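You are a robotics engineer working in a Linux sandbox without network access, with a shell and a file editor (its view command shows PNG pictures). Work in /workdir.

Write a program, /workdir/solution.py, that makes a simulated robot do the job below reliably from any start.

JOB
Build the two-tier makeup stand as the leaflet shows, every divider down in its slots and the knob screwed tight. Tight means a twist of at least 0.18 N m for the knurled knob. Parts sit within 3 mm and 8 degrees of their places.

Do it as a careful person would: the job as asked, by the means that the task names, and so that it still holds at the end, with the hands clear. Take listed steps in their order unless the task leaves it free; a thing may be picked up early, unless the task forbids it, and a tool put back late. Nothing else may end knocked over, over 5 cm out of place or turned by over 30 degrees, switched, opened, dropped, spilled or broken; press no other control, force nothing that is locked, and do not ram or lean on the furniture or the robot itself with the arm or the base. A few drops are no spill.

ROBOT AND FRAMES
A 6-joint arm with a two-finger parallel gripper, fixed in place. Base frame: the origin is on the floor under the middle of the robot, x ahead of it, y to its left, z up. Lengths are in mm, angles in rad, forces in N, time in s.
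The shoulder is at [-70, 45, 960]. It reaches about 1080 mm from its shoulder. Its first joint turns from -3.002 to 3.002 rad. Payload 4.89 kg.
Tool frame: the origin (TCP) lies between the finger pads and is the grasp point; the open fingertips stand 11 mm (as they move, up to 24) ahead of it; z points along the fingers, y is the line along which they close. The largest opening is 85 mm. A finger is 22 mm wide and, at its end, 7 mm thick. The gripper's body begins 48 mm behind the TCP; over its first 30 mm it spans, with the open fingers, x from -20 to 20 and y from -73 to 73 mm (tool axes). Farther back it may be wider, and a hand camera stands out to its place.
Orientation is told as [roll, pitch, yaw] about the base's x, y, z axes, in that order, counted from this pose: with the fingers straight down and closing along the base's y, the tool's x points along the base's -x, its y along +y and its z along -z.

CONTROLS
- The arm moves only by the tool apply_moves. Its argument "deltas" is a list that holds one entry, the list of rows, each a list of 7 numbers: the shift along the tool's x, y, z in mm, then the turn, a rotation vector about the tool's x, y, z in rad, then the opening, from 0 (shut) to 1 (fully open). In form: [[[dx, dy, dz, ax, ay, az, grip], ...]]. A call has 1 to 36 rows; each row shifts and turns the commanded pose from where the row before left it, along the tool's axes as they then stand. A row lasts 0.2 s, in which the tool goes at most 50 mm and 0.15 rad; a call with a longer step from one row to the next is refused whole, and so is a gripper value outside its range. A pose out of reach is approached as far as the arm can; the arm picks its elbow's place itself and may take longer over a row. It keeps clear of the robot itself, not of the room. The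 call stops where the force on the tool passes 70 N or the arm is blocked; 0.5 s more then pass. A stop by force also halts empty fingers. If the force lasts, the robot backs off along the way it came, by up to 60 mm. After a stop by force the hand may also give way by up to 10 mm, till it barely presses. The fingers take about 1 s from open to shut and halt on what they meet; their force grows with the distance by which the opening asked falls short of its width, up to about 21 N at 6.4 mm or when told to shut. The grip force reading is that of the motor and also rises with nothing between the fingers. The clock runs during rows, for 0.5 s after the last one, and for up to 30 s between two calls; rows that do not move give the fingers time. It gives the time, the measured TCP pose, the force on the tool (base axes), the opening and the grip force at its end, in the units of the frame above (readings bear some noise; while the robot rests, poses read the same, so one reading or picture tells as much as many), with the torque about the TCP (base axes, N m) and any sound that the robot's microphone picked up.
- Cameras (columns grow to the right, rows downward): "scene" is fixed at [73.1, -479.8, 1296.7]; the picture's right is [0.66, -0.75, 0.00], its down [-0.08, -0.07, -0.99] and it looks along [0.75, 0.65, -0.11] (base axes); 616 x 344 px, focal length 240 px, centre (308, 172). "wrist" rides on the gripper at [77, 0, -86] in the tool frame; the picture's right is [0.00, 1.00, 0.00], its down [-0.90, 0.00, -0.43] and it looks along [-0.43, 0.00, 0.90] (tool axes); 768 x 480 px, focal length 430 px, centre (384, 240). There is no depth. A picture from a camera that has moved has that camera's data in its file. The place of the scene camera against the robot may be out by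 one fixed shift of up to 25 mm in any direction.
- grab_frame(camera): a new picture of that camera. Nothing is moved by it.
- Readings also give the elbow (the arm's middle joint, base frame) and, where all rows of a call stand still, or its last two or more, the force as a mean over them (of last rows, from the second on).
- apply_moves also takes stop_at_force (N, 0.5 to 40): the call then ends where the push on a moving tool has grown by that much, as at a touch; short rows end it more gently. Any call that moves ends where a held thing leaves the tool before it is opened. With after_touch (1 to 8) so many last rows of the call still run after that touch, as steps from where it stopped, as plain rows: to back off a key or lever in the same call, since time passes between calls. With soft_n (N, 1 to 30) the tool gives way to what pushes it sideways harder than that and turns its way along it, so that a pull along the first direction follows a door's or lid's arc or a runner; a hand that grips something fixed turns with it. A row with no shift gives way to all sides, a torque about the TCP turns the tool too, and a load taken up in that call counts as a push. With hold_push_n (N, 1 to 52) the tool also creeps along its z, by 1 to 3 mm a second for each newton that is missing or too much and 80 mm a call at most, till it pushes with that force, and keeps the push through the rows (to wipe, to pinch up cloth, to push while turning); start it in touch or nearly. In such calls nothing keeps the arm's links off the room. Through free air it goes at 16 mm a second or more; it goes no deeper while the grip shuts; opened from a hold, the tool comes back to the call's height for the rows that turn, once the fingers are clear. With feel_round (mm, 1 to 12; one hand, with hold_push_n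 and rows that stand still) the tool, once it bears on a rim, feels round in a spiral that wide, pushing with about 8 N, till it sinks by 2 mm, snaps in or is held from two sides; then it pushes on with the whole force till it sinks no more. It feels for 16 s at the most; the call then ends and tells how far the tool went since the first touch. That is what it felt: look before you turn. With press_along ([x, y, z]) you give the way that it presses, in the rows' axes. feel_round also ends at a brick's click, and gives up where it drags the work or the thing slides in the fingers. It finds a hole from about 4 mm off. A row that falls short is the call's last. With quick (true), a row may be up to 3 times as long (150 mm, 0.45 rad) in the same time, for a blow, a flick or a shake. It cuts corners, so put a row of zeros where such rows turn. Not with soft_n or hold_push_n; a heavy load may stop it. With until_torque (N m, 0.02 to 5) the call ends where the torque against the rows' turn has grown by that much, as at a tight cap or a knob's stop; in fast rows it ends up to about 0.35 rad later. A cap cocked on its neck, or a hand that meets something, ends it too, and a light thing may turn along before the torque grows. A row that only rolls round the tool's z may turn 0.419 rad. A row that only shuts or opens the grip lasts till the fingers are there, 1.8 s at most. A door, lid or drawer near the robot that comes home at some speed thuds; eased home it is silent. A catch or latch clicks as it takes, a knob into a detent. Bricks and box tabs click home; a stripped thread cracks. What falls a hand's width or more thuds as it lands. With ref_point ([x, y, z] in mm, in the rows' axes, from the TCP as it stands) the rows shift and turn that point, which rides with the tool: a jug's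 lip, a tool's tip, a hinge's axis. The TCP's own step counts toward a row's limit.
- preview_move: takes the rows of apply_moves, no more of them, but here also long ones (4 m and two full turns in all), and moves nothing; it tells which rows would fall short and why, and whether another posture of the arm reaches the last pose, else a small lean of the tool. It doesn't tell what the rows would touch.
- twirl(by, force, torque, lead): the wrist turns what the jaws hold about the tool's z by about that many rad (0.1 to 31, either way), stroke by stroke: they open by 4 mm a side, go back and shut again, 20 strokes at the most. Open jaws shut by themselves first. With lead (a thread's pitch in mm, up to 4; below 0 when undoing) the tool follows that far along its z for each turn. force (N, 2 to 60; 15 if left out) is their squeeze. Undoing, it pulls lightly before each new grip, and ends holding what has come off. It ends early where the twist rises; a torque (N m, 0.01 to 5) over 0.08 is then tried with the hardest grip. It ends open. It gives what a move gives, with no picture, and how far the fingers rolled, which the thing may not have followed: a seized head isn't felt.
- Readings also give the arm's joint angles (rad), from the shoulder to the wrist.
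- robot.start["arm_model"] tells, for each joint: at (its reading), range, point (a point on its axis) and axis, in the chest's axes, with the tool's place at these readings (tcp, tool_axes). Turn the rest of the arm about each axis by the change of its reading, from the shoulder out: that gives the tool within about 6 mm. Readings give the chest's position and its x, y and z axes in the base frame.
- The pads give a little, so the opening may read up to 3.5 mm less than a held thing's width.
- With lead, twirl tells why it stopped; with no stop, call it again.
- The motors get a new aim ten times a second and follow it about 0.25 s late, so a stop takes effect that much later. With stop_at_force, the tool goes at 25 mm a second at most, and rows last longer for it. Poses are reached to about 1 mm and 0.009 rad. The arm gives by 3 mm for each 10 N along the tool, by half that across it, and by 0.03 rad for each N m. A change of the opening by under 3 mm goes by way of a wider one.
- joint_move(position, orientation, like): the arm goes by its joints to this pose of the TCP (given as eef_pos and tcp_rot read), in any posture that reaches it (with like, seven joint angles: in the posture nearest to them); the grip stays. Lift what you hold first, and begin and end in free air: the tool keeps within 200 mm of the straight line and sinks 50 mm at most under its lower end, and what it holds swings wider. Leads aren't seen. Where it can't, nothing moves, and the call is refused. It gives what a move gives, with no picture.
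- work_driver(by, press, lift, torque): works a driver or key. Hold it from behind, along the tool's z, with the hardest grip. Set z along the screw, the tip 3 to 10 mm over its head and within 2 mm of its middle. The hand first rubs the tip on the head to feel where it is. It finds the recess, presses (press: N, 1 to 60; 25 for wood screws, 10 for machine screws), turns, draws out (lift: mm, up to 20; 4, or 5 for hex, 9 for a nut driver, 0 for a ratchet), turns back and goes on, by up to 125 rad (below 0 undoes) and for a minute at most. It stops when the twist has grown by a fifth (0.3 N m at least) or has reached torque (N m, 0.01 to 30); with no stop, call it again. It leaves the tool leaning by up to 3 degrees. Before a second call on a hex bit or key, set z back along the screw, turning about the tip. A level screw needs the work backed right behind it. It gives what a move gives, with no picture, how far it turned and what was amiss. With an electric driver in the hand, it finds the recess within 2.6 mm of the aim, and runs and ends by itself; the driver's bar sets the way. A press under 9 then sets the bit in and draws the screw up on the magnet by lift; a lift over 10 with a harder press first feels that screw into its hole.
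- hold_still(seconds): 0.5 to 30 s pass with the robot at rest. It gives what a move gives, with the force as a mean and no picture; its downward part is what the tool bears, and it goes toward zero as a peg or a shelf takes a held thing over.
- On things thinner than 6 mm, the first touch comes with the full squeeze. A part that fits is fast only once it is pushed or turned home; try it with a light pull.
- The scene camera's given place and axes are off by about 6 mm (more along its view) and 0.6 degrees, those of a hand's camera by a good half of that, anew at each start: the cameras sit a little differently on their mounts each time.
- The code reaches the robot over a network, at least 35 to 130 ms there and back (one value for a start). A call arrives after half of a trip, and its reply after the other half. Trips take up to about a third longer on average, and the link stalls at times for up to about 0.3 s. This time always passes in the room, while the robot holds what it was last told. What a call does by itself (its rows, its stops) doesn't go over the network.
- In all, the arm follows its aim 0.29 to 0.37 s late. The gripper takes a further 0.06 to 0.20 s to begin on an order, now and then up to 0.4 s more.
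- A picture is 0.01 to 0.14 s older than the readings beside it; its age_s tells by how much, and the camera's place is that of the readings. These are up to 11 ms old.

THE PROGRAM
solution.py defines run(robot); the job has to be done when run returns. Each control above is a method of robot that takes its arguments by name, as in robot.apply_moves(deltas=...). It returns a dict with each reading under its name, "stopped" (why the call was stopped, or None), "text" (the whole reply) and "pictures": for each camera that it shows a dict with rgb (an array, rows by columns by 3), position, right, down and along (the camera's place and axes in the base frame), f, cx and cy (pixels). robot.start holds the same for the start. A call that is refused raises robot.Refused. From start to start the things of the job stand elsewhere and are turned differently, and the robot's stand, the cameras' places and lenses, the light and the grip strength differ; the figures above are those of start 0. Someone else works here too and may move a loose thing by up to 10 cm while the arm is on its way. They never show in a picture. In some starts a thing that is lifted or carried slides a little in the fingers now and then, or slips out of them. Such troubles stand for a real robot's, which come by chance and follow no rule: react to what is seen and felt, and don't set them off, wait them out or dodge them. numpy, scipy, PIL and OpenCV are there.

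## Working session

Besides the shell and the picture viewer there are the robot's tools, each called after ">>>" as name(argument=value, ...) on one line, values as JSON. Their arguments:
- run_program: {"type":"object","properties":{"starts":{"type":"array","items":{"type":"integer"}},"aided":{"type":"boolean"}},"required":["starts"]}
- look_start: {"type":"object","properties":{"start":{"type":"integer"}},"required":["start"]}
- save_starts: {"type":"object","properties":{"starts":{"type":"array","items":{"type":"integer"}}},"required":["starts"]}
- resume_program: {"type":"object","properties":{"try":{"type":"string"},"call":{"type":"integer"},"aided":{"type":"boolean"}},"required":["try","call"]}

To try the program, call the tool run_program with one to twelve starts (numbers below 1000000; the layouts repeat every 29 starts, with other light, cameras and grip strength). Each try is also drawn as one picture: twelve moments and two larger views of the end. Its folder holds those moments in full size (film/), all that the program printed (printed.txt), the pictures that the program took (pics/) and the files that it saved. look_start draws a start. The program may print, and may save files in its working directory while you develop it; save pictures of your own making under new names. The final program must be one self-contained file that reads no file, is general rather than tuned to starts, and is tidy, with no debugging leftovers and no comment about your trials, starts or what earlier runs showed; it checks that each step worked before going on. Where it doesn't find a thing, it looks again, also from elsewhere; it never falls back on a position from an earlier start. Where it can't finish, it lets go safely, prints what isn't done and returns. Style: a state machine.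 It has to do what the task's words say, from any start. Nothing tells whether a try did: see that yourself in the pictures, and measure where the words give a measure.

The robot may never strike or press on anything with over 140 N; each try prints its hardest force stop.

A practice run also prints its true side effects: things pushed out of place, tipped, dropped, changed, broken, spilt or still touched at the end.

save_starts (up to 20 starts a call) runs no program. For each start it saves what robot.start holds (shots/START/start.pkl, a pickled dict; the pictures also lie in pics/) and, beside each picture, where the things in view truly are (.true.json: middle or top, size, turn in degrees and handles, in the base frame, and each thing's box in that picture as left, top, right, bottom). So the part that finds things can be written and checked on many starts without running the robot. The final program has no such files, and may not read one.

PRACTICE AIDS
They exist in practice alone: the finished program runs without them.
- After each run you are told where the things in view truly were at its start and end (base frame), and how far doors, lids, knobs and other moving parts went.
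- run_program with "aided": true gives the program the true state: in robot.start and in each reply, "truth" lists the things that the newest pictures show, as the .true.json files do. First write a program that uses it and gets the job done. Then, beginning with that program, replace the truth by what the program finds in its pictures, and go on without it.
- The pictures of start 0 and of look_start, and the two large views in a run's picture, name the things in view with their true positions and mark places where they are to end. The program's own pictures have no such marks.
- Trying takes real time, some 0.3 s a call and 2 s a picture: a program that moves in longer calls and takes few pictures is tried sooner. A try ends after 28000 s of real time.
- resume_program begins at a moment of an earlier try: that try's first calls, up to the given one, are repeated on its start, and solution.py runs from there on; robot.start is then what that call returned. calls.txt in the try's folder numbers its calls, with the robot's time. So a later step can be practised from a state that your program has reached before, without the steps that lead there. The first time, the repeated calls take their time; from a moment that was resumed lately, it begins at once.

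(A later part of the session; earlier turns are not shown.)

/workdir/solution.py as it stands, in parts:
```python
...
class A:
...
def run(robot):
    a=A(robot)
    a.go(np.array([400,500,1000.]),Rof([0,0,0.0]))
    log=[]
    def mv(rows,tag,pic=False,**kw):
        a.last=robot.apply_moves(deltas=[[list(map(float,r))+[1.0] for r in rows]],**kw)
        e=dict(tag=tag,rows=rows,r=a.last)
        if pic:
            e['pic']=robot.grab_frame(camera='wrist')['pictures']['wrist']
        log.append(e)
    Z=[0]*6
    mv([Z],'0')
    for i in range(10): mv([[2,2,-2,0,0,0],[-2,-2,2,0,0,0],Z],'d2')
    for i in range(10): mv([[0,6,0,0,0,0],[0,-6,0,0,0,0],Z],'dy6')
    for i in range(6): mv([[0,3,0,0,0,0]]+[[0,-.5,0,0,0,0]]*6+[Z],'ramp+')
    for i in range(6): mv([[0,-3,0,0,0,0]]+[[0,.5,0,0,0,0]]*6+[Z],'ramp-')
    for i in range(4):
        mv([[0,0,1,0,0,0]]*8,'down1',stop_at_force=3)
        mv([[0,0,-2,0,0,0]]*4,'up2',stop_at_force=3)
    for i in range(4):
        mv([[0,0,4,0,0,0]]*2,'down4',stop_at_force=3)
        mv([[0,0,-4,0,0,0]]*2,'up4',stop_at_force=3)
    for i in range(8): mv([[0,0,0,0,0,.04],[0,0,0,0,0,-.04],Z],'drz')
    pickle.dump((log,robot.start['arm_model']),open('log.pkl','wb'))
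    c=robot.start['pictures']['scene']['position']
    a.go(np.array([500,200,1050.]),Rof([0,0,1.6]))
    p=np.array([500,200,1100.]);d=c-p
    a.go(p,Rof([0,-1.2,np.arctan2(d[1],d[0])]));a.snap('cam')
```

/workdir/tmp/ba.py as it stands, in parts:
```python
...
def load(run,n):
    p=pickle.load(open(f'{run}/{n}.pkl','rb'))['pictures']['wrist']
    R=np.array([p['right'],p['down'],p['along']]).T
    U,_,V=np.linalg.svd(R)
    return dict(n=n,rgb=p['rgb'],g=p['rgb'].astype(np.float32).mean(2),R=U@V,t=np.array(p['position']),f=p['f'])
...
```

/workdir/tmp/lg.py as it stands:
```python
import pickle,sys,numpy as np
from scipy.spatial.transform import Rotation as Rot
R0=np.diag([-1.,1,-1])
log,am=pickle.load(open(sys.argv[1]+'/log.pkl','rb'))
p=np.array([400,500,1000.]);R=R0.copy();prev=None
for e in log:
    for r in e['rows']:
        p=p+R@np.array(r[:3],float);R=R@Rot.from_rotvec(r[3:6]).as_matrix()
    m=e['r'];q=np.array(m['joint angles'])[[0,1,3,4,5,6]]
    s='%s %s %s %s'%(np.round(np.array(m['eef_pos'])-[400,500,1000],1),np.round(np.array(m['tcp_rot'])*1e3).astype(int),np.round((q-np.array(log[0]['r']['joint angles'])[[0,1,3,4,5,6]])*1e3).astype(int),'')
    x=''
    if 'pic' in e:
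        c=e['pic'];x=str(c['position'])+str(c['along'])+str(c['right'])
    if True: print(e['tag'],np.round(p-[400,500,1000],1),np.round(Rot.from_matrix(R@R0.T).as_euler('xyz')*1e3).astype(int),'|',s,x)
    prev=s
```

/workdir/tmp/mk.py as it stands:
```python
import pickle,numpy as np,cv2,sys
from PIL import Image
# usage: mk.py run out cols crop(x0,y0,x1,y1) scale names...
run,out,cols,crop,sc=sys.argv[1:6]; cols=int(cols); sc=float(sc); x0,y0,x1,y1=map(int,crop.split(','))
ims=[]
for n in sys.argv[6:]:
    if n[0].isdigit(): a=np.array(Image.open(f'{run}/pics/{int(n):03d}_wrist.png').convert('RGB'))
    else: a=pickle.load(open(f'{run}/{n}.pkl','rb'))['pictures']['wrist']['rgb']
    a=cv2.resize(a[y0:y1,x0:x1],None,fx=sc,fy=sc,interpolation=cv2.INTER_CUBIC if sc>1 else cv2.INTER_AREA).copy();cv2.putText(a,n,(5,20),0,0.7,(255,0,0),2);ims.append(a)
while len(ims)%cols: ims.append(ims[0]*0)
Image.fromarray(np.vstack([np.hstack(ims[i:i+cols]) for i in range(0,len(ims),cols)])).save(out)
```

```bash
cd /workdir; ls runs; sed -i 's/if s!=prev or x:/if True:/' tmp/lg.py; for r in runs/008* runs/009*; do python3 tmp/lg.py $r | sed 's/  */ /g' | awk -F'[][]' '{printf "%s(%s|%s) ", ($1==l?"":"\n" $1), $6,$8; l=$1}'; done
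```

```text
002_start1
004_start1
005_start2
006_start2
007_start2
008_start10
008_start17
008_start2
(-0.8 1.6 0.5|0 0 0) 
d2 (-0.4 0.5 0.2|0 0 0) (-0.8 -0.1 0.2|0 0 0) (0. 0.2 0.2|0 0 0) ( 0.2 -0.1 0.7|0 0 0) ( 0.1 0.2 -0.1|0 0 0) ( 0.9 0.4 -0.7|0 0 0) ( 0.8 -0.1 -0.4|0 0 0) ( 0.4 0.7 -0.6|0 0 0) ( 0. -0.1 0.4|0 0 0) ( 0. -0.1 0.3|0 0 0) 
dy6 (-0.5 0. 0.4|0 0 0) (0.3 0.4 0.5|0 0 0) ( 0.4 0.1 -0.5|0 0 0) (-0.1 0.3 -0.1|0 0 0) (0.3 0.3 0.1|0 0 0) ( 0.5 -0.1 -0.3|0 0 0) (0.6 0.3 0.2|0 0 0) (0.1 0. 0. |0 0 0) (0.4 0.3 0.2|0 0 0) ( 0. -0.3 -0.4|0 0 0) 
ramp+ ( 0. -0.2 -0.3|0 0 0) (-0.6 0.8 -0.2|0 0 0) (-0.4 0.1 -0.2|0 0 0) ( 0.1 -0.5 -0.3|0 0 0) (-0.2 0.7 -0.1|0 0 0) (-1.1 0.2 0. |0 0 0) 
ramp- (-0.3 0.5 0.2|0 0 0) (-0.1 0.3 0.2|0 0 0) ( 0.4 -1. 0. |0 0 0) (-0.1 -0.1 0.1|0 0 0) (-0.4 0.8 0.2|0 0 0) ( 0. -0.2 0. |0 0 0) 
down1 (-0.4 0.2 -7.6|0 0 0) 
up2 ( 1. -0.2 -0.2|0 0 0) 
down1 ( 0.9 0.1 -8.1|0 0 0) 
up2 ( 0.1 -0.3 0.8|0 0 0) 
down1 (-0.4 0.3 -8.2|0 0 0) 
up2 (-0.3 0.5 -0.4|0 0 0) 
down1 (-0.4 0. -7.8|0 0 0) 
up2 (-0.3 -0.1 1.1|0 0 0) 
down4 (-0.7 0.1 -7.2|0 0 0) 
up4 (-0.8 0.3 0.1|0 0 0) 
down4 (-0.3 -0.7 -7.7|0 0 0) 
up4 (0.1 0.3 0.4|0 0 0) 
down4 ( 0.1 0.4 -7.6|0 0 0) 
up4 (-0.9 0.1 0.2|0 0 0) 
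down4 (-0.4 0.1 -7.8|0 0 0) 
up4 (-0.4 0.6 0.3|0 0 0) 
drz (-0.5 0.6 0.3| 0 0 -3) (-0.5 0.6 0.4| 0 0 -2) (-0.2 -0.2 1. | 0 0 -2) (-0.1 -0.2 0.9| 0 0 -2) (-0.1 -0.3 -0.2|0 0 0) (-0.1 -0.3 -0.1|0 0 2) (-0.7 0.8 0.1| 0 0 -4) ( 0.9 0.1 -0.1|0 0 0) (-4.5 -1.7 -1.7|0 2 2) 
d2 (-1.3 -1.6 -1.9|0 2 2) (-0.5 -1.3 -1.4|0 2 2) (-0.6 -1.4 -1.3|0 2 2) ( 0.6 -0.5 -1.2|0 2 2) ( 0.4 -0.4 -0.1|0 2 2) ( 0.4 -0.4 0. |0 2 2) (0.8 0.4 1.1|0 2 2) ( 0.7 -0.4 0.8|0 2 2) ( 0.6 -0.2 0.6|0 2 2) ( 0.5 -0.3 0.6|0 2 2) 
dy6 ( 0.3 -0.6 -0.4|0 2 2) ( 0.4 -0.1 -0.1|0 2 2) ( 0.6 0.4 -0.9|0 2 2) ( 0.6 0.5 -0.4|0 2 2) (1.3 0.2 0. |0 2 2) ( 1.2 -0.2 0. |0 2 2) (1.2 0. 1.5|0 2 2) (1.1 0.5 0.8|0 2 2) ( 1. 0.7 -0.2|0 2 2) ( 1.5 -0.8 0. |0 2 2) 
ramp+ ( 0.6 -0.1 0. |0 2 2) (0.5 0.1 0. |0 2 2) (0.4 0.4 0.9|0 2 2) ( 0.3 0.2 -0.3|0 2 2) (-0.6 0.7 -0.3|0 0 2) (-0.5 -0.1 -0.2|0 2 2) 
ramp- ( 0.6 -0.8 -0.1|0 2 2) (1.9 0.2 1. |0 2 2) ( 0.8 0.2 -0.4|0 2 2) ( 0.5 0.3 -0.4|0 2 2) ( 1.6 -0.2 -0.2|0 2 2) (-0.6 0. -0.3|0 2 2) 
down1 (-0.3 0.9 -7.9|0 2 2) 
up2 ( 0.5 -0.3 0.7|0 0 2) 
down1 ( 2.3 -1. -6.8|0 2 2) 
up2 ( 1.5 -0.4 -0.4|0 0 2) 
down1 ( 0.4 -0.6 -8.5|0 2 2) 
up2 ( 0.4 -0.7 0. |0 0 2) 
down1 ( 0.4 0.4 -7.6|0 2 2) 
up2 (0.3 0.4 0.6|0 0 2) 
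down4 ( 0.3 0.3 -8.8|0 2 2) 
up4 (-0.1 0.2 -0.4|2 0 2) 
down4 ( 1.3 -0.2 -8.9|0 2 2) 
up4 ( 1.2 0.3 -0.1|2 0 2) 
down4 ( 0.1 1.1 -8.2|0 2 2) 
up4 (0.3 0.1 0.3|2 0 2) 
down4 ( 1.2 1. -8.4|0 2 2) 
up4 ( 0.9 0.7 -0.1|2 0 2) 
drz ( 1. -0.2 -0.1| 0 1 -2) ( 1. -0.2 -0.1|0 2 2) ( 1. -0.2 -0.1| 0 2 -2) ( 0.6 -1.4 1. |0 2 0) ( 0.6 -1.3 1. | 0 2 -2) (0.2 1. 0.7| 0 2 -3) (-0.3 -0.3 0.6| 2 2 -2) (0.2 0.7 0.5|0 2 2) (0.3 1.1 0.6|0 0 0) 
d2 ( 0.3 -0.4 0.8|0 0 0) ( 0.3 -0.2 0.6|0 0 0) ( 0.1 0.4 -0.5|0 0 0) ( 0.1 0.5 -0.5|0 0 0) (-0.1 0.6 -0.3|0 0 0) (-0.9 0.2 -0.2|0 0 0) ( 0.3 0.8 -0.2|0 0 0) ( 0.2 0.7 -0.2|0 0 0) ( 0.2 0.9 -0.2|0 0 0) ( 0.3 0.9 -0.4|0 0 0) 
dy6 (-0.5 -0.1 -0.1|0 0 0) (-0.4 0.6 0.1|0 0 0) (-0.3 -0.1 0.3|0 0 0) (-0.2 0.4 -0.5|0 0 0) ( 0.2 -0.3 0.1|0 0 0) ( 0.1 -0.2 0.3|0 0 0) (0. 0. 0.5|0 0 0) (0.2 0.1 0.4|0 0 0) (0.1 0. 0.2|0 0 0) (-0.1 -0.3 0.2|0 0 0) 
ramp+ (0.7 0.2 0.2|0 0 0) (0.5 0.2 0. |0 0 0) (0.5 0.2 0. |0 0 0) ( 0.5 0.2 -0.1|0 0 0) ( 0.5 0.2 -0.1|0 0 0) ( 0.1 0.6 -0.1|0 0 0) 
ramp- ( 0.1 0.6 -0.1|0 0 0) ( 0.1 0.6 -0.1|0 0 0) ( 0.1 0.6 -0.1|0 0 0) ( 0.1 0.4 -0.3|0 0 0) ( 0.1 0.4 -0.3|0 0 0) ( 0.1 0.4 -0.3|0 0 0) 
down1 ( 0.2 0. -7.9|0 0 0) 
up2 (0.2 0. 0.8|0 0 0) 
down1 ( 0.1 -0.1 -7.8|0 0 0) 
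up2 (-0.2 -0.2 -0.8|0 0 0) 
down1 (-0.3 -0.1 -8.1|0 0 0) 
up2 (-0.2 0. 0.3|0 0 0) 
down1 ( 0.8 0. -8.3|0 0 0) 
up2 ( 0. 0.2 -0.6|0 0 0) 
down4 (-0.2 0.2 -7.8|0 0 0) 
up4 (-0.3 0.4 0.5|0 0 0) 
down4 (-0.1 0.2 -8.2|0 0 0) 
up4 (-0.2 0.1 0.2|0 0 0) 
down4 (-0.4 0. -7.5|0 0 0) 
up4 (-0.2 0. 0.1|0 0 0) 
down4 (-0.5 -0.1 -7.6|0 0 0) 
up4 (-0.4 -0.1 0.3|0 0 0) 
drz (0.5 0.3 0.2| 0 0 -4) (0.4 0.3 0.2|0 0 0) (-0.4 0. 0.3|0 0 2) ( 0.5 0.4 -0.6| 0 0 -2) ( 0.5 0.4 -0.6|0 0 0) (0.5 0.3 0.5| 0 0 -4) (0.4 0.2 0.3| 0 0 -4) (-0.2 0. 0.1| 0 0 -4) Traceback (most recent call last):
  File "/workdir/tmp/lg.py", line 4, in <module>
    log,am=pickle.load(open(sys.argv[1]+'/log.pkl','rb'))
                       ~~~~^^^^^^^^^^^^^^^^^^^^^^^^^^^^^
FileNotFoundError: [Errno 2] No such file or directory: 'runs/009*/log.pkl'
```

```bash
cd /workdir; python3 tmp/mk.py runs/008_start17 tmp/a.png 1 0,0,768,480 0.8 cam; python3 - <<'E'
s=open('solution.py').read()
i=s.index("    mv([Z],'0')")
s=s[:i]+'''    for i in range(4): mv([Z],'0')
    for i in range(3): mv([Z]*10,'00')
    for i in range(15): mv([[0,0,.01,0,0,0]],'tiny')
    for i in range(8): mv([[0,0,.01,0,0,0]]*10,'tiny10')
    for i in range(20): mv([[0,0,1,0,0,0]],'z1')
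    for i in range(10): mv([[0,0,-2,0,0,0]],'z-2')
    for i in range(8): mv([[0,0,5,0,0,0]],'z5')
    for i in range(8): mv([[0,0,-1,0,0,0]]*5,'z-1x5')
    for i in range(6):
        mv([[0,0,40*(-1)**i,0,0,0]],'big')
        for j in range(4): mv([[0,0,.01,0,0,0]],'after')
    for i in range(4):
        mv([[40*(-1)**i,0,0,0,0,0]]*2,'bigx')
        for j in range(3): mv([Z],'afterz')
        for j in range(3): mv([[0,0,.01,0,0,0]],'after')
    pickle.dump((log,robot.start['arm_model']),open('log.pkl','wb'))
'''
open('solution.py','w').write(s)
E
cat > tmp/lg.py <<'E'
import pickle,sys,numpy as np
from scipy.spatial.transform import Rotation as Rot
R0=np.diag([-1.,1,-1])
log,am=pickle.load(open(sys.argv[1]+'/log.pkl','rb'))
p=np.array([400,500,1000.]);R=R0.copy();prev=None
for e in log:
    for r in e['rows']:
        p=p+R@np.array(r[:3],float);R=R@Rot.from_rotvec(r[3:6]).as_matrix()
    m=e['r']
    if e['tag']!=prev: print('\n'+e['tag'],end=' ')
    print('(%.1f %.1f %.1f)'%tuple(np.array(m['eef_pos'])-p),end='')
    prev=e['tag']
print()
E
```

```text
(no output)
```

>>> run_program(starts=[17,10], aided=true)

```text
start 17: the program ran to its end; ended at 144 s after 135 calls; force stops 0; side effects: none; picture: runs/009_start17/film.png
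truly, at the start (base frame, mm): stand base middle [554.0, 612.0, 811.0], turned -94.0 degrees; tall hub middle [237.0, 598.0, 771.0], turned -63.0 degrees; short hub middle [587.0, 295.0, 755.0], turned 128.0 degrees; upper tier middle [682.0, 201.0, 749.0], turned 46.0 degrees; tall divider middle [226.0, 815.0, 776.0], turned 46.0 degrees; tall divider middle [252.0, 790.0, 776.0], turned 46.0 degrees; tall divider middle [278.0, 765.0, 776.0], turned 46.0 degrees; tall divider middle [304.0, 740.0, 776.0], turned 46.0 degrees; short divider middle [691.0, 467.0, 766.0], turned 49.0 degrees; short divider middle [718.0, 443.0, 766.0], turned 49.0 degrees; short divider middle [745.0, 420.0, 766.0], turned 49.0 degrees; short divider middle [773.0, 397.0, 766.0], turned 49.0 degrees; top disc middle [385.0, 502.0, 744.0], turned 62.0 degrees; knurled knob middle [88.0, 802.0, 752.0], turned 164.0 degrees; divider holder middle [732.0, 432.0, 749.0], turned -41.0 degrees
truly, at the end (base frame, mm): stand base middle [554.0, 612.0, 811.0], turned -94.0 degrees; tall hub middle [237.0, 598.0, 771.0], turned -63.0 degrees; short hub middle [587.0, 295.0, 755.0], turned 128.0 degrees; upper tier middle [682.0, 201.0, 749.0], turned 46.0 degrees; tall divider middle [226.0, 815.0, 776.0], turned 46.0 degrees; tall divider middle [252.0, 790.0, 776.0], turned 46.0 degrees; tall divider middle [278.0, 765.0, 776.0], turned 46.0 degrees; tall divider middle [304.0, 740.0, 776.0], turned 46.0 degrees; short divider middle [691.0, 467.0, 766.0], turned 49.0 degrees; short divider middle [718.0, 443.0, 766.0], turned 49.0 degrees; short divider middle [745.0, 420.0, 766.0], turned 49.0 degrees; short divider middle [773.0, 397.0, 766.0], turned 49.0 degrees; top disc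 middle [385.0, 502.0, 744.0], turned 62.0 degrees; knurled knob middle [88.0, 802.0, 752.0], turned 164.0 degrees; divider holder middle [265.0, 778.0, 749.0], turned -44.0 degrees; divider holder middle [732.0, 432.0, 749.0], turned -41.0 degrees
go [ 400.  500. 1000.] [0. 0. 0.] -> [395.0, 498.2, 998.7] [0.0, 0.0, 0.002] None [0.754, 0.274, 0.0, 1.63, 1.904, 1.571, 0.752] []

start 10: the program ran to its end; ended at 152 s after 135 calls; force stops 0; side effects: none; picture: runs/009_start10/film.png
truly, at the start (base frame, mm): stand base middle [488.0, 446.0, 811.0], turned -29.0 degrees; tall hub middle [294.0, 594.0, 771.0], turned 94.0 degrees; short hub middle [720.0, 404.0, 755.0], turned 7.0 degrees; upper tier middle [603.0, 215.0, 749.0], turned 8.0 degrees; tall divider middle [334.0, 738.0, 776.0], turned 40.0 degrees; tall divider middle [357.0, 710.0, 776.0], turned 40.0 degrees; tall divider middle [380.0, 682.0, 776.0], turned 40.0 degrees; tall divider middle [403.0, 655.0, 776.0], turned 40.0 degrees; short divider middle [761.0, 339.0, 766.0], turned 54.0 degrees; short divider middle [790.0, 318.0, 766.0], turned 54.0 degrees; short divider middle [819.0, 297.0, 766.0], turned 54.0 degrees; short divider middle [849.0, 276.0, 766.0], turned 54.0 degrees; top disc middle [235.0, 644.0, 744.0], turned 120.0 degrees; knurled knob middle [385.0, 573.0, 752.0], turned -66.0 degrees; divider holder middle [369.0, 696.0, 749.0], turned -50.0 degrees
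truly, at the end (base frame, mm): stand base middle [488.0, 446.0, 811.0], turned -29.0 degrees; tall hub middle [294.0, 594.0, 771.0], turned 94.0 degrees; short hub middle [720.0, 404.0, 755.0], turned 7.0 degrees; upper tier middle [603.0, 215.0, 749.0], turned 8.0 degrees; tall divider middle [334.0, 738.0, 776.0], turned 40.0 degrees; tall divider middle [357.0, 710.0, 776.0], turned 40.0 degrees; tall divider middle [380.0, 682.0, 776.0], turned 40.0 degrees; tall divider middle [403.0, 655.0, 776.0], turned 40.0 degrees; short divider middle [761.0, 339.0, 766.0], turned 54.0 degrees; short divider middle [790.0, 318.0, 766.0], turned 54.0 degrees; top disc middle [235.0, 644.0, 744.0], turned 120.0 degrees; knurled knob middle [385.0, 573.0, 752.0], turned -66.0 degrees; divider holder middle [369.0, 696.0, 749.0], turned -50.0 degrees; leaflet middle [719.0, 731.0, 873.0], turned -36.0 degrees
go [ 400.  500. 1000.] [0. 0. 0.] -> [399.7, 501.8, 1000.1] [0.0, 0.0, 0.0] None [0.752, 0.286, 0.0, 1.611, 1.895, 1.571, 0.752] []
```

```bash
cd /workdir; for r in runs/009*; do echo $r; python3 tmp/lg.py $r; done
```

```text
runs/009_start10

0 (-0.6 1.7 0.2)(-0.6 1.7 0.3)(-0.6 1.7 0.2)(-0.6 1.7 0.2)
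00 (-0.6 1.7 0.2)(-0.6 1.7 0.2)(-0.6 1.7 0.2)
tiny (-0.6 1.7 0.2)(-0.6 1.7 0.2)(-0.6 1.7 0.2)(-0.6 1.7 0.2)(-0.6 1.7 0.2)(-0.6 1.7 0.3)(-0.6 1.7 0.3)(-0.6 1.7 0.3)(-0.6 1.7 0.3)(-0.6 1.7 0.3)(-0.6 1.7 0.3)(-0.6 1.7 0.3)(-0.6 1.7 0.3)(-0.6 1.7 0.3)(-0.6 1.7 0.3)
tiny10 (-0.6 1.7 0.4)(-0.6 1.7 0.5)(-0.6 1.7 0.6)(-0.6 1.7 0.7)(-0.6 1.7 0.8)(-0.6 1.7 0.9)(-0.6 1.7 1.0)(-0.6 1.7 1.1)
z1 (0.0 0.6 1.1)(0.0 0.6 1.2)(-0.1 0.6 1.2)(-0.2 0.7 1.1)(0.0 0.9 1.0)(1.3 0.0 0.9)(0.1 -0.3 0.8)(0.2 -0.1 0.9)(0.3 -0.2 0.8)(0.1 -0.2 1.2)(0.1 -0.2 2.0)(-1.1 0.4 2.0)(-0.6 0.2 1.3)(-0.6 0.2 1.3)(-0.7 0.4 1.3)(-0.6 0.5 1.2)(-0.8 0.4 0.9)(-0.8 0.5 1.2)(-0.6 0.3 1.3)(-0.4 0.0 0.9)
z-2 (0.4 0.7 1.0)(0.9 0.0 1.1)(0.7 -0.1 1.1)(0.6 -0.1 1.1)(0.2 0.4 1.0)(0.2 0.5 1.2)(0.2 0.4 1.2)(0.3 0.4 1.4)(0.4 0.4 1.5)(0.1 0.6 1.4)
z5 (0.4 0.5 1.5)(1.0 0.8 1.8)(0.6 0.7 1.5)(0.8 0.6 2.3)(0.7 0.4 1.1)(0.2 0.5 1.4)(0.0 0.2 2.2)(0.2 0.1 1.4)
z-1x5 (-0.2 0.3 1.3)(0.2 -0.3 1.3)(-0.1 0.1 0.7)(0.6 0.5 1.2)(-0.5 0.0 0.8)(0.2 -0.4 0.9)(0.0 0.3 1.4)(-0.1 0.3 1.0)
big (0.6 -0.5 2.6)
after (0.3 -0.3 2.1)(0.3 -0.3 2.1)(0.3 -0.3 2.1)(0.3 -0.3 2.1)
big (1.3 0.1 2.5)
after (1.2 0.2 2.4)(1.2 0.2 2.3)(1.2 0.2 2.3)(1.2 0.2 2.4)
big (2.3 0.8 3.5)
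after (2.2 0.7 3.5)(2.2 0.7 3.5)(2.2 0.7 3.6)(2.2 0.7 3.6)
big (1.9 0.5 3.2)
after (1.9 0.5 3.2)(1.9 0.5 3.2)(1.9 0.5 3.2)(1.9 0.5 3.2)
big (-0.3 1.9 1.9)
after (-0.4 1.7 1.9)(-0.4 1.7 1.9)(-0.4 1.7 1.9)(-0.4 1.7 1.9)
big (-1.4 1.2 1.1)
after (-1.3 1.2 1.2)(-1.3 1.2 1.2)(-1.3 1.2 1.2)(-1.3 1.2 1.2)
bigx (-2.3 0.6 1.5)
afterz (-2.1 0.5 1.5)(-2.1 0.5 1.6)(-2.1 0.5 1.6)
after (-2.1 0.5 1.6)(-2.1 0.5 1.6)(-2.1 0.5 1.6)
bigx (-0.5 0.1 2.0)
afterz (-0.9 0.1 2.0)(-0.9 0.1 2.0)(-0.9 0.1 2.0)
after (-0.9 0.2 2.1)(-0.9 0.1 2.0)(-0.9 0.2 2.0)
bigx (0.5 -0.2 0.2)
afterz (0.5 -0.1 0.3)(0.5 -0.1 0.2)(0.5 -0.1 0.2)
after (0.5 -0.1 0.4)(0.5 -0.1 0.3)(0.5 -0.1 0.4)
bigx (0.4 0.1 1.1)
afterz (0.1 0.1 1.1)(0.1 0.1 1.1)(0.1 0.1 1.1)
after (0.1 0.1 1.1)(0.1 0.1 1.1)(0.1 0.1 1.1)
runs/009_start17

0 (-4.8 -2.2 -1.3)(-4.8 -2.2 -1.3)(-4.8 -2.2 -1.3)(-4.8 -2.2 -1.3)
00 (-4.8 -2.2 -1.3)(-4.8 -2.2 -1.3)(-4.8 -2.2 -1.3)
tiny (-4.8 -2.2 -1.3)(-4.8 -2.2 -1.3)(-4.8 -2.2 -1.3)(-4.8 -2.2 -1.3)(-4.8 -2.2 -1.2)(-4.8 -2.2 -1.2)(-4.8 -2.2 -1.2)(-4.8 -2.2 -1.2)(-4.8 -2.2 -1.2)(-4.8 -2.2 -1.2)(-4.8 -2.2 -1.2)(-4.8 -2.2 -1.2)(-4.8 -2.2 -1.2)(-4.8 -2.2 -1.2)(-4.8 -2.2 -1.2)
tiny10 (-4.8 -2.2 -1.1)(-4.8 -2.2 -1.0)(-4.8 -2.2 -0.9)(-4.8 -2.2 -0.8)(-4.8 -2.2 -0.7)(-4.8 -2.2 -0.6)(-4.8 -2.2 -0.5)(-4.8 -2.2 -0.4)
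z1 (-3.5 -1.5 -0.6)(-2.4 -1.5 0.3)(-1.3 -0.9 0.5)(-1.2 -0.9 0.3)(-0.2 -1.3 0.0)(-0.3 -0.2 1.0)(0.9 -0.6 0.5)(-0.2 -0.2 1.3)(-0.2 -0.2 1.4)(0.0 -0.3 0.3)(-0.1 -0.2 0.7)(0.0 -0.1 0.6)(0.2 0.9 0.6)(-0.1 -0.2 0.4)(0.9 -0.4 0.5)(1.0 0.5 0.6)(1.1 0.5 1.6)(0.9 -0.4 0.5)(1.0 0.4 0.6)(0.6 -0.3 0.3)
z-2 (0.8 -0.3 0.8)(0.8 -0.4 -0.1)(0.6 -0.3 0.9)(0.9 -0.3 0.9)(0.8 0.6 0.9)(0.7 0.6 -0.1)(0.7 0.8 1.2)(0.9 0.8 1.3)(0.7 -0.4 0.1)(0.7 -0.3 0.1)
z5 (0.7 -0.2 0.9)(0.8 -0.1 1.1)(1.3 0.9 2.0)(1.1 0.7 1.7)(-0.1 1.0 1.2)(0.0 0.0 2.2)(0.2 0.4 0.8)(-1.0 1.1 1.8)
z-1x5 (0.8 -0.7 0.4)(0.8 -0.6 1.3)(0.6 -0.7 0.9)(-0.7 -0.7 -0.2)(0.3 0.7 1.4)(0.2 0.4 1.1)(1.0 -0.8 0.2)(-0.2 -0.4 -0.4)
big (-1.3 -2.2 -1.4)
after (-1.4 -2.2 -0.9)(-1.4 -2.2 -0.9)(-1.4 -2.2 -1.0)(-1.4 -2.2 -0.9)
big (-2.8 -0.9 -1.7)
after (-2.2 -0.9 -1.8)(-2.2 -0.9 -1.7)(-2.2 -0.8 -1.7)(-2.2 -0.8 -1.8)
big (-0.8 1.2 -0.1)
after (-0.9 1.0 0.1)(-0.9 1.0 0.1)(-0.9 1.0 0.2)(-0.9 1.0 0.2)
big (1.3 -0.9 0.1)
after (1.6 -1.0 -0.0)(1.5 -1.0 -0.0)(1.5 -1.0 -0.0)(1.5 -1.0 0.0)
big (2.3 1.5 -1.7)
after (2.2 1.3 -1.6)(2.2 1.3 -1.7)(2.2 1.3 -1.7)(2.3 1.3 -1.7)
big (0.0 0.5 -2.0)
after (0.2 0.6 -2.1)(0.1 0.6 -2.1)(0.1 0.6 -2.1)(0.2 0.6 -2.1)
bigx (0.8 1.9 2.0)
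afterz (0.9 1.9 2.0)(1.0 1.9 2.0)(1.0 1.9 2.0)
after (0.9 1.9 2.0)(1.0 1.9 2.0)(1.0 1.9 2.0)
bigx (-0.1 2.9 -1.6)
afterz (-0.6 2.7 -1.7)(-0.5 2.7 -1.7)(-0.6 2.7 -1.7)
after (-0.5 2.7 -1.7)(-0.6 2.7 -1.7)(-0.5 2.7 -1.7)
bigx (-0.6 1.6 1.6)
afterz (0.1 1.9 1.6)(0.1 1.9 1.5)(0.1 1.9 1.6)
after (0.1 1.9 1.7)(0.1 1.9 1.7)(0.1 1.9 1.7)
bigx (-1.1 -0.3 -0.1)
afterz (-1.2 -0.3 0.1)(-1.2 -0.2 0.1)(-1.2 -0.2 0.1)
after (-1.2 -0.2 0.1)(-1.2 -0.2 0.1)(-1.2 -0.3 0.1)
```

View /workdir/tmp/a.png

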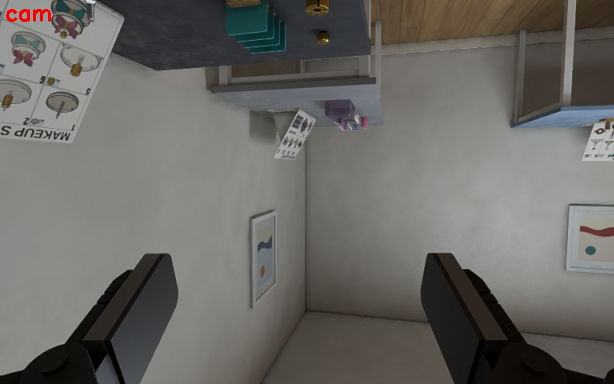

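```bash
cd /workdir; cat > solution.py <<'E'
import numpy as np, pickle, os
from scipy.spatial.transform import Rotation as Rot
np.set_printoptions(precision=2,suppress=True)
R0=np.diag([-1.,1,-1])
CAM=np.array([77.,0,-86]); CAL=np.array([-0.431,0,0.9024])
def Rof(rpy): return Rot.from_euler('xyz',rpy).as_matrix()@R0
def rpy(R): return Rot.from_matrix(R@R0.T).as_euler('xyz')
def tip(w): return -33+np.sqrt(57.5**2-(w/2-5.6)**2)
def d(a): return np.array([np.cos(a),np.sin(a),0])
def look(target,dist,az,el):
    tilt=np.pi/2-el-np.arcsin(0.431)
    R=Rof([0,-tilt,az])
    return np.array(target)-R@CAL*dist-R@CAM,R
class A:
    def __init__(s,robot):
        s.r=robot; s.last=robot.start; s.g=1.0; s.p,s.R=s.pose()
    def pose(s): return np.array(s.last['eef_pos'],float),Rof(s.last['tcp_rot'])
    def go(s,p,R=None,w=None,step=35,tag='',hold=0,**kw):
        if w is not None: s.g=w/85
        if R is None: R=s.R
        p=np.array(p,float)
        rv=Rot.from_matrix(s.R.T@R).as_rotvec()
        n=int(max(1,np.ceil(np.linalg.norm(p-s.p)/step),np.ceil(np.linalg.norm(rv)/0.14)))
        rows=[]
        for i in range(n):
            Ri=s.R@Rot.from_rotvec(rv*i/n).as_matrix()
            rows.append(list(Ri.T@(p-s.p)/n)+list(rv/n)+[s.g])
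        rows+=[[0]*6+[s.g]]*hold
        s.last=s.r.apply_moves(deltas=[[[float(x) for x in r] for r in rows]],**kw)
        s.p,s.R=p,R
        m=s.last
        if tag or m['stopped']: print(tag,p,'err',s.pose()[0]-p,'F',m['ft_force'],'M',m['moment'],'w',m['opening'],m['grasp_force'],m['stopped'],[l for l in m['text'].split('\n') if l.split(':')[0] not in ('clock','eef_pos','tcp_rot','ft_force','moment','opening','grasp_force','joint angles','elbow','chest position','chest axes','joints allow a turn about the tool\'s z of')])
        if m['stopped']: s.p=s.pose()[0]
    def z(s,z,**kw): s.go([s.p[0],s.p[1],z],**kw)
    def yaw(s): return rpy(s.R)[2]
    def over(s,xy,yaw,z,w=None):
        s.z(max(z,s.p[2]))
        y0=s.yaw();y0=(y0-0.7+np.pi)%(2*np.pi)-np.pi+0.7
        if abs(yaw-y0)>2.5: s.go(s.p,Rof([0,0,(yaw+y0)/2]))
        s.go([xy[0],xy[1],s.p[2]],Rof([0,0,yaw]),w=w)
    def grip(s,w,tag='grip'): s.go(s.p,w=w,tag=tag)
    def snap(s,name):
        r=s.r.grab_frame(camera='wrist'); r['state']=dict(s.last)
        pickle.dump(r,open(name+'.pkl','wb'))
def near(a,ref,per): return (a-ref+per/2)%per-per/2+ref
def run(robot):
    a=A(robot)
    T={}
    for t in robot.start['truth']: T.setdefault(t['name'],[]).append((np.array(t['centre']),np.radians(t['yaw'])))
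    B,by=T['stand base'][0]; B=B*[1,1,0]
    def views(tag,azs=(0.7,2.2,-0.8),z=790,dist=230):
        for k,az in enumerate(azs):
            p,R=look(B+[0,0,z],dist,az,np.radians(64.5))
            a.over(p,az,p[2]);a.z(p[2],hold=1);a.snap(f'{tag}{k}')
    views('cal',(0.7,2.2,3.4,-0.8,-2.0),790,250)
    p,R=look(B+[0,0,790],250,0.7,np.radians(90));a.over(p,0.7,p[2]);a.go(p,R,hold=1);a.snap('cal5')
    p,R=look(B+[0,0,790],280,0.7,np.radians(45));a.go(p,R,hold=1);a.snap('cal6')
    def pick(name,c,yaw,ztip,w,wopen):
        a.over(c,yaw,900,w=wopen); a.z(ztip-tip(w)+50,hold=1);a.snap(name+'_hov')
        a.z(ztip-tip(w)+8); a.z(ztip-tip(w),step=1,hold=3,tag=name+' down',stop_at_force=5); a.snap(name+'_open')
        a.grip(0); a.snap(name+'_shut')
        a.z(a.p[2]+20,step=4,hold=5,tag='lifted',stop_at_force=15)
        return ztip-tip(w)
    # tall hub
    c,y=T['tall hub'][0]; y=near(y+np.pi/4,0.7,np.pi/2)
    z0=pick('th',c,y,802-15,38,60)-740
    ty=near(by+np.pi/4,0.7,np.pi/2)
    a.over(B,ty,z0+900); a.z(z0+885,step=1.5,hold=3,tag='over');a.snap('th_pre')
    a.z(z0+855,step=2,hold=3,tag='th in',stop_at_force=6)
    a.z(832,step=5,hold=3,tag='th low',stop_at_force=6);a.snap('th_low')
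    a.z(826,step=1,hold=3,tag='th palm',stop_at_force=3)
    a.grip(44); a.snap('th_rel'); a.grip(60)
    views('hub',z=800,dist=220)
    def divider(name,c,y,L,H,k,ztop_hub,zfloor,probe):
        y=near(y,0.7,np.pi); 
        ang=by+k*np.pi/2; ty=near(ang,0.7,np.pi); sgn=np.sign(np.cos(ty-ang))
        off=-12 if L>70 else -5
        z0=pick(name,c+d(y)*off*sgn,y,746+H-25,4,24)-746
        tgt=B+d(ang)*(11.5+L/2+off)
        a.over(tgt,ty,z0+900); a.z(z0+ztop_hub+12); a.z(z0+ztop_hub+2,step=1,hold=3,tag='over');a.snap(name+'_pre')
        side=d(ty+np.pi/2)
        for i,o in enumerate(probe+[0,.5,-.5,1,-1,0,.5,-.5,1,-1,0,0]):
            a.go(tgt+side*o+[0,0,z0+ztop_hub+1.5],step=1)
            l0=(a.pose()[0]-tgt)@side
            a.z(z0+ztop_hub-3,step=1,stop_at_force=2.5)
            p=a.pose()[0]; print('   try',o,'lat %.2f -> %.2f rad %.2f z %.2f'%(l0,(p-tgt)@side,(p-tgt)@d(ang),p[2]-z0-ztop_hub),a.last['ft_force'],a.last['moment'])
            if i>=len(probe) and not a.last['stopped'] and a.last['ft_force'][2]<2.5: break
            a.z(z0+ztop_hub+1.5,step=2)
        a.snap(name+'_in')
        a.z(z0+zfloor+18,step=4,hold=3,stop_at_force=6,tag='mid')
        a.z(z0+zfloor-3,step=1.5,hold=3,stop_at_force=6,tag='seat'); print('floor',a.pose()[0][2]-z0)
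        a.snap(name+'_seat');a.grip(18)
    for k,(c,y) in enumerate(T['tall divider']):
        divider('td%d'%k,c,y,82,60,k,818,756,[-1.2,-.9,-.6,-.3,0,.3,.6,.9,1.2] if k==0 else [])
        a.z(900)
    a.grip(85);views('tds',z=800,dist=220)
    c,y=T['upper tier'][0]; y=near(y+np.pi/4,0.7,np.pi/2)
    z0=pick('ut',c,y,746.5,22,40)-740
    ty=near(by+np.pi/4,0.7,np.pi/2)
    a.over(B,ty,z0+900); a.z(z0+885,step=1.5,hold=3,tag='over');a.snap('ut_pre')
    a.z(z0+850,step=2,hold=3,tag='ut in',stop_at_force=6)
    a.z(z0+814,step=2,hold=3,tag='ut seat',stop_at_force=6);print('seat',a.pose()[0][2]-z0);a.snap('ut_seat');a.grip(36)
    a.z(920);a.grip(85);views('tier',(0.7,),z=830,dist=200)
    c,y=T['short hub'][0]; y=near(y+np.pi/4,0.7,np.pi/2)
    z0=pick('sh',c,y,770-22,38,60)-740
    a.over(B,ty,z0+900); a.z(z0+885,step=1.5,hold=3,tag='over');a.snap('sh_pre')
    a.z(z0+830,step=2,hold=3,tag='sh seat',stop_at_force=6);print('seat',a.pose()[0][2]-z0);a.snap('sh_seat');a.grip(55)
    a.z(920);a.grip(85);views('shub',z=850,dist=180)
    for k,(c,y) in enumerate(T['short divider']):
        divider('sd%d'%k,c,y,60,40,k,865,823,[])
        a.z(920)
    a.grip(85);views('sds',z=850,dist=180)
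    c,y=T['top disc'][0]
    z0=pick('di',c,0.7,741.8,50,70)-740
    a.over(B,ty,z0+900); a.z(z0+885,step=1.5,hold=3,tag='over');a.snap('di_pre')
    a.z(z0+861,step=1.5,hold=3,tag='di seat',stop_at_force=5);print('seat',a.pose()[0][2]-z0);a.snap('di_seat');a.grip(60)
    a.z(920);a.grip(85);views('disc',(0.7,),z=860,dist=170)
    c,y=T['knurled knob'][0]
    z0=pick('kn',c,0.7,746,30,50)-740
    a.over(B,ty,z0+900); a.z(z0+885,step=1.5,hold=3,tag='over');a.snap('kn_pre')
    a.z(z0+872,step=1,hold=3,tag='kn seat',stop_at_force=4);print('seat',a.pose()[0][2]-z0);a.snap('kn_seat')
    for i in range(4):
        a.last=robot.twirl(by=20,force=15,torque=0.25,lead=1.25);print(a.last['text']);a.snap('tw%d'%i)
        if a.last['stopped']:break
    a.p,a.R=a.pose();a.g=a.last['opening']/85
    a.z(930);a.grip(85);views('end',z=860,dist=200)
E
```

```text
(no output)
```

>>> run_program(starts=[10], aided=true)

```text
start 10: the program crashed; ended at 274 s after 201 calls; force stops 1, the hardest at 70 N; side effects: ms tray is still touched; picture: runs/010_start10/film.png
truly, at the start (base frame, mm): stand base middle [488.0, 446.0, 811.0], turned -29.0 degrees; tall hub middle [294.0, 594.0, 771.0], turned 94.0 degrees; short hub middle [720.0, 404.0, 755.0], turned 7.0 degrees; upper tier middle [603.0, 215.0, 749.0], turned 8.0 degrees; tall divider middle [334.0, 738.0, 776.0], turned 40.0 degrees; tall divider middle [357.0, 710.0, 776.0], turned 40.0 degrees; tall divider middle [380.0, 682.0, 776.0], turned 40.0 degrees; tall divider middle [403.0, 655.0, 776.0], turned 40.0 degrees; short divider middle [761.0, 339.0, 766.0], turned 54.0 degrees; short divider middle [790.0, 318.0, 766.0], turned 54.0 degrees; short divider middle [819.0, 297.0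, 766.0], turned 54.0 degrees; short divider middle [849.0, 276.0, 766.0], turned 54.0 degrees; top disc middle [235.0, 644.0, 744.0], turned 120.0 degrees; knurled knob middle [385.0, 573.0, 752.0], turned -66.0 degrees; divider holder middle [369.0, 696.0, 749.0], turned -50.0 degrees
truly, at the end (base frame, mm): stand base middle [470.0, 362.0, 811.0], turned -34.0 degrees; tall hub middle [430.0, 407.0, 775.0], turned 170.0 degrees; short hub middle [720.0, 404.0, 755.0], turned 7.0 degrees; upper tier middle [609.0, 212.0, 749.0], turned 8.0 degrees; tall divider middle [518.0, 379.0, 766.0], turned -45.0 degrees; tall divider middle [509.0, 499.0, 784.0], turned 62.0 degrees; tall divider middle [425.0, 487.0, 742.0], turned 12.0 degrees; tall divider middle [454.0, 405.0, 781.0], turned 75.0 degrees; short divider middle [761.0, 339.0, 766.0], turned 54.0 degrees; short divider middle [790.0, 318.0, 766.0], turned 54.0 degrees; short divider middle [819.0, 297.0, 766.0], turned 54.0 degrees; short divider middle [849.0, 276.0, 766.0], turned 54.0 degrees; top disc middle [235.0, 644.0, 744.0], turned 120.0 degrees; knurled knob middle [385.0, 573.0, 752.0], turned -66.0 degrees; divider holder middle [805.0, 307.0, 749.0], turned -36.0 degrees
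7, 1.2, -0.5] [0.04, 0.0, 0.03]
mid [468.37 410.58 784.61] err [-1.27  0.72  8.09] F [-0.8, -0.2, 3.2] M [0.08, 0.0, 0.02] w 4.2 31.1 None ['mean force: [-0.1, -0.4, 2.28]']
seat [468.37 410.58 763.61] err [-1.27  0.62 28.99] F [0.1, -0.8, 0.8] M [0.03, -0.02, 0.03] w 4.2 31.1 stopped in row 4: the force on the tool changed by as much as was asked; the commanded pose now lies on the row's line, as far along as the tool got ["stopped in row 4: the force on the tool changed by as much as was asked; the commanded pose now lies on the row's line, as far along as the tool got"]
floor 781.9871936933669
grip [467.1 411.2 792.6] err [ 1.  -0.8  0.5] F [2.9, -0.7, 1.9] M [-0.03, -0.03, 0.02] w 18.1 0.0 None ['mean force: [2.22, -1.17, 1.2]']
grip [467.1 411.2 900. ] err [-3.9  2.   0.1] F [0.0, 0.1, -0.6] M [0.01, 0.03, -0.02] w 85.2 0.0 None ['mean force: [-0.23, 0.18, -0.12]']
 [603.   215.   730.25] err [ 3.1  -1.2  35.15] F [0.9, -1.1, 3.6] M [-0.06, 0.01, 0.02] w 41.8 0.1 stopped in row 2: the force on the tool passed its limit at 70 N (the readings are from after the stop); the commanded pose is now the measured one ['stops so far: 1, the hardest at 70 N', 'stopped in row 2: the force on the tool passed its limit at 70 N (the readings are from after the stop); the commanded pose is now the measured one']
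Traceback (most recent call last):
  File "solution.py", line 98, in run
    z0=pick('ut',c,y,746.5,22,40)-740
       ~~~~^^^^^^^^^^^^^^^^^^^^^^
  File "solution.py", line 60, in pick
    a.z(ztip-tip(w)+8); a.z(ztip-tip(w),step=1,hold=3,tag=name+' down',stop_at_force=5); a.snap(name+'_open')
                        ~~~^^^^^^^^^^^^^^^^^^^^^^^^^^^^^^^^^^^^^^^^^^^^^^^^^^^^^^^^^^^^
  File "solution.py", line 34, in z
    def z(s,z,**kw): s.go([s.p[0],s.p[1],z],**kw)
                     ~~~~^^^^^^^^^^^^^^^^^^^^^^^^
  File "solution.py", line 29, in go
    s.last=s.r.apply_moves(deltas=[[[float(x) for x in r] for r in rows]],**kw)
           ~~~~~~~~~~~~~~~^^^^^^^^^^^^^^^^^^^^^^^^^^^^^^^^^^^^^^^^^^^^^^^^^^^^^
Refused: the rows must be a list of 1 to 36 entries
```

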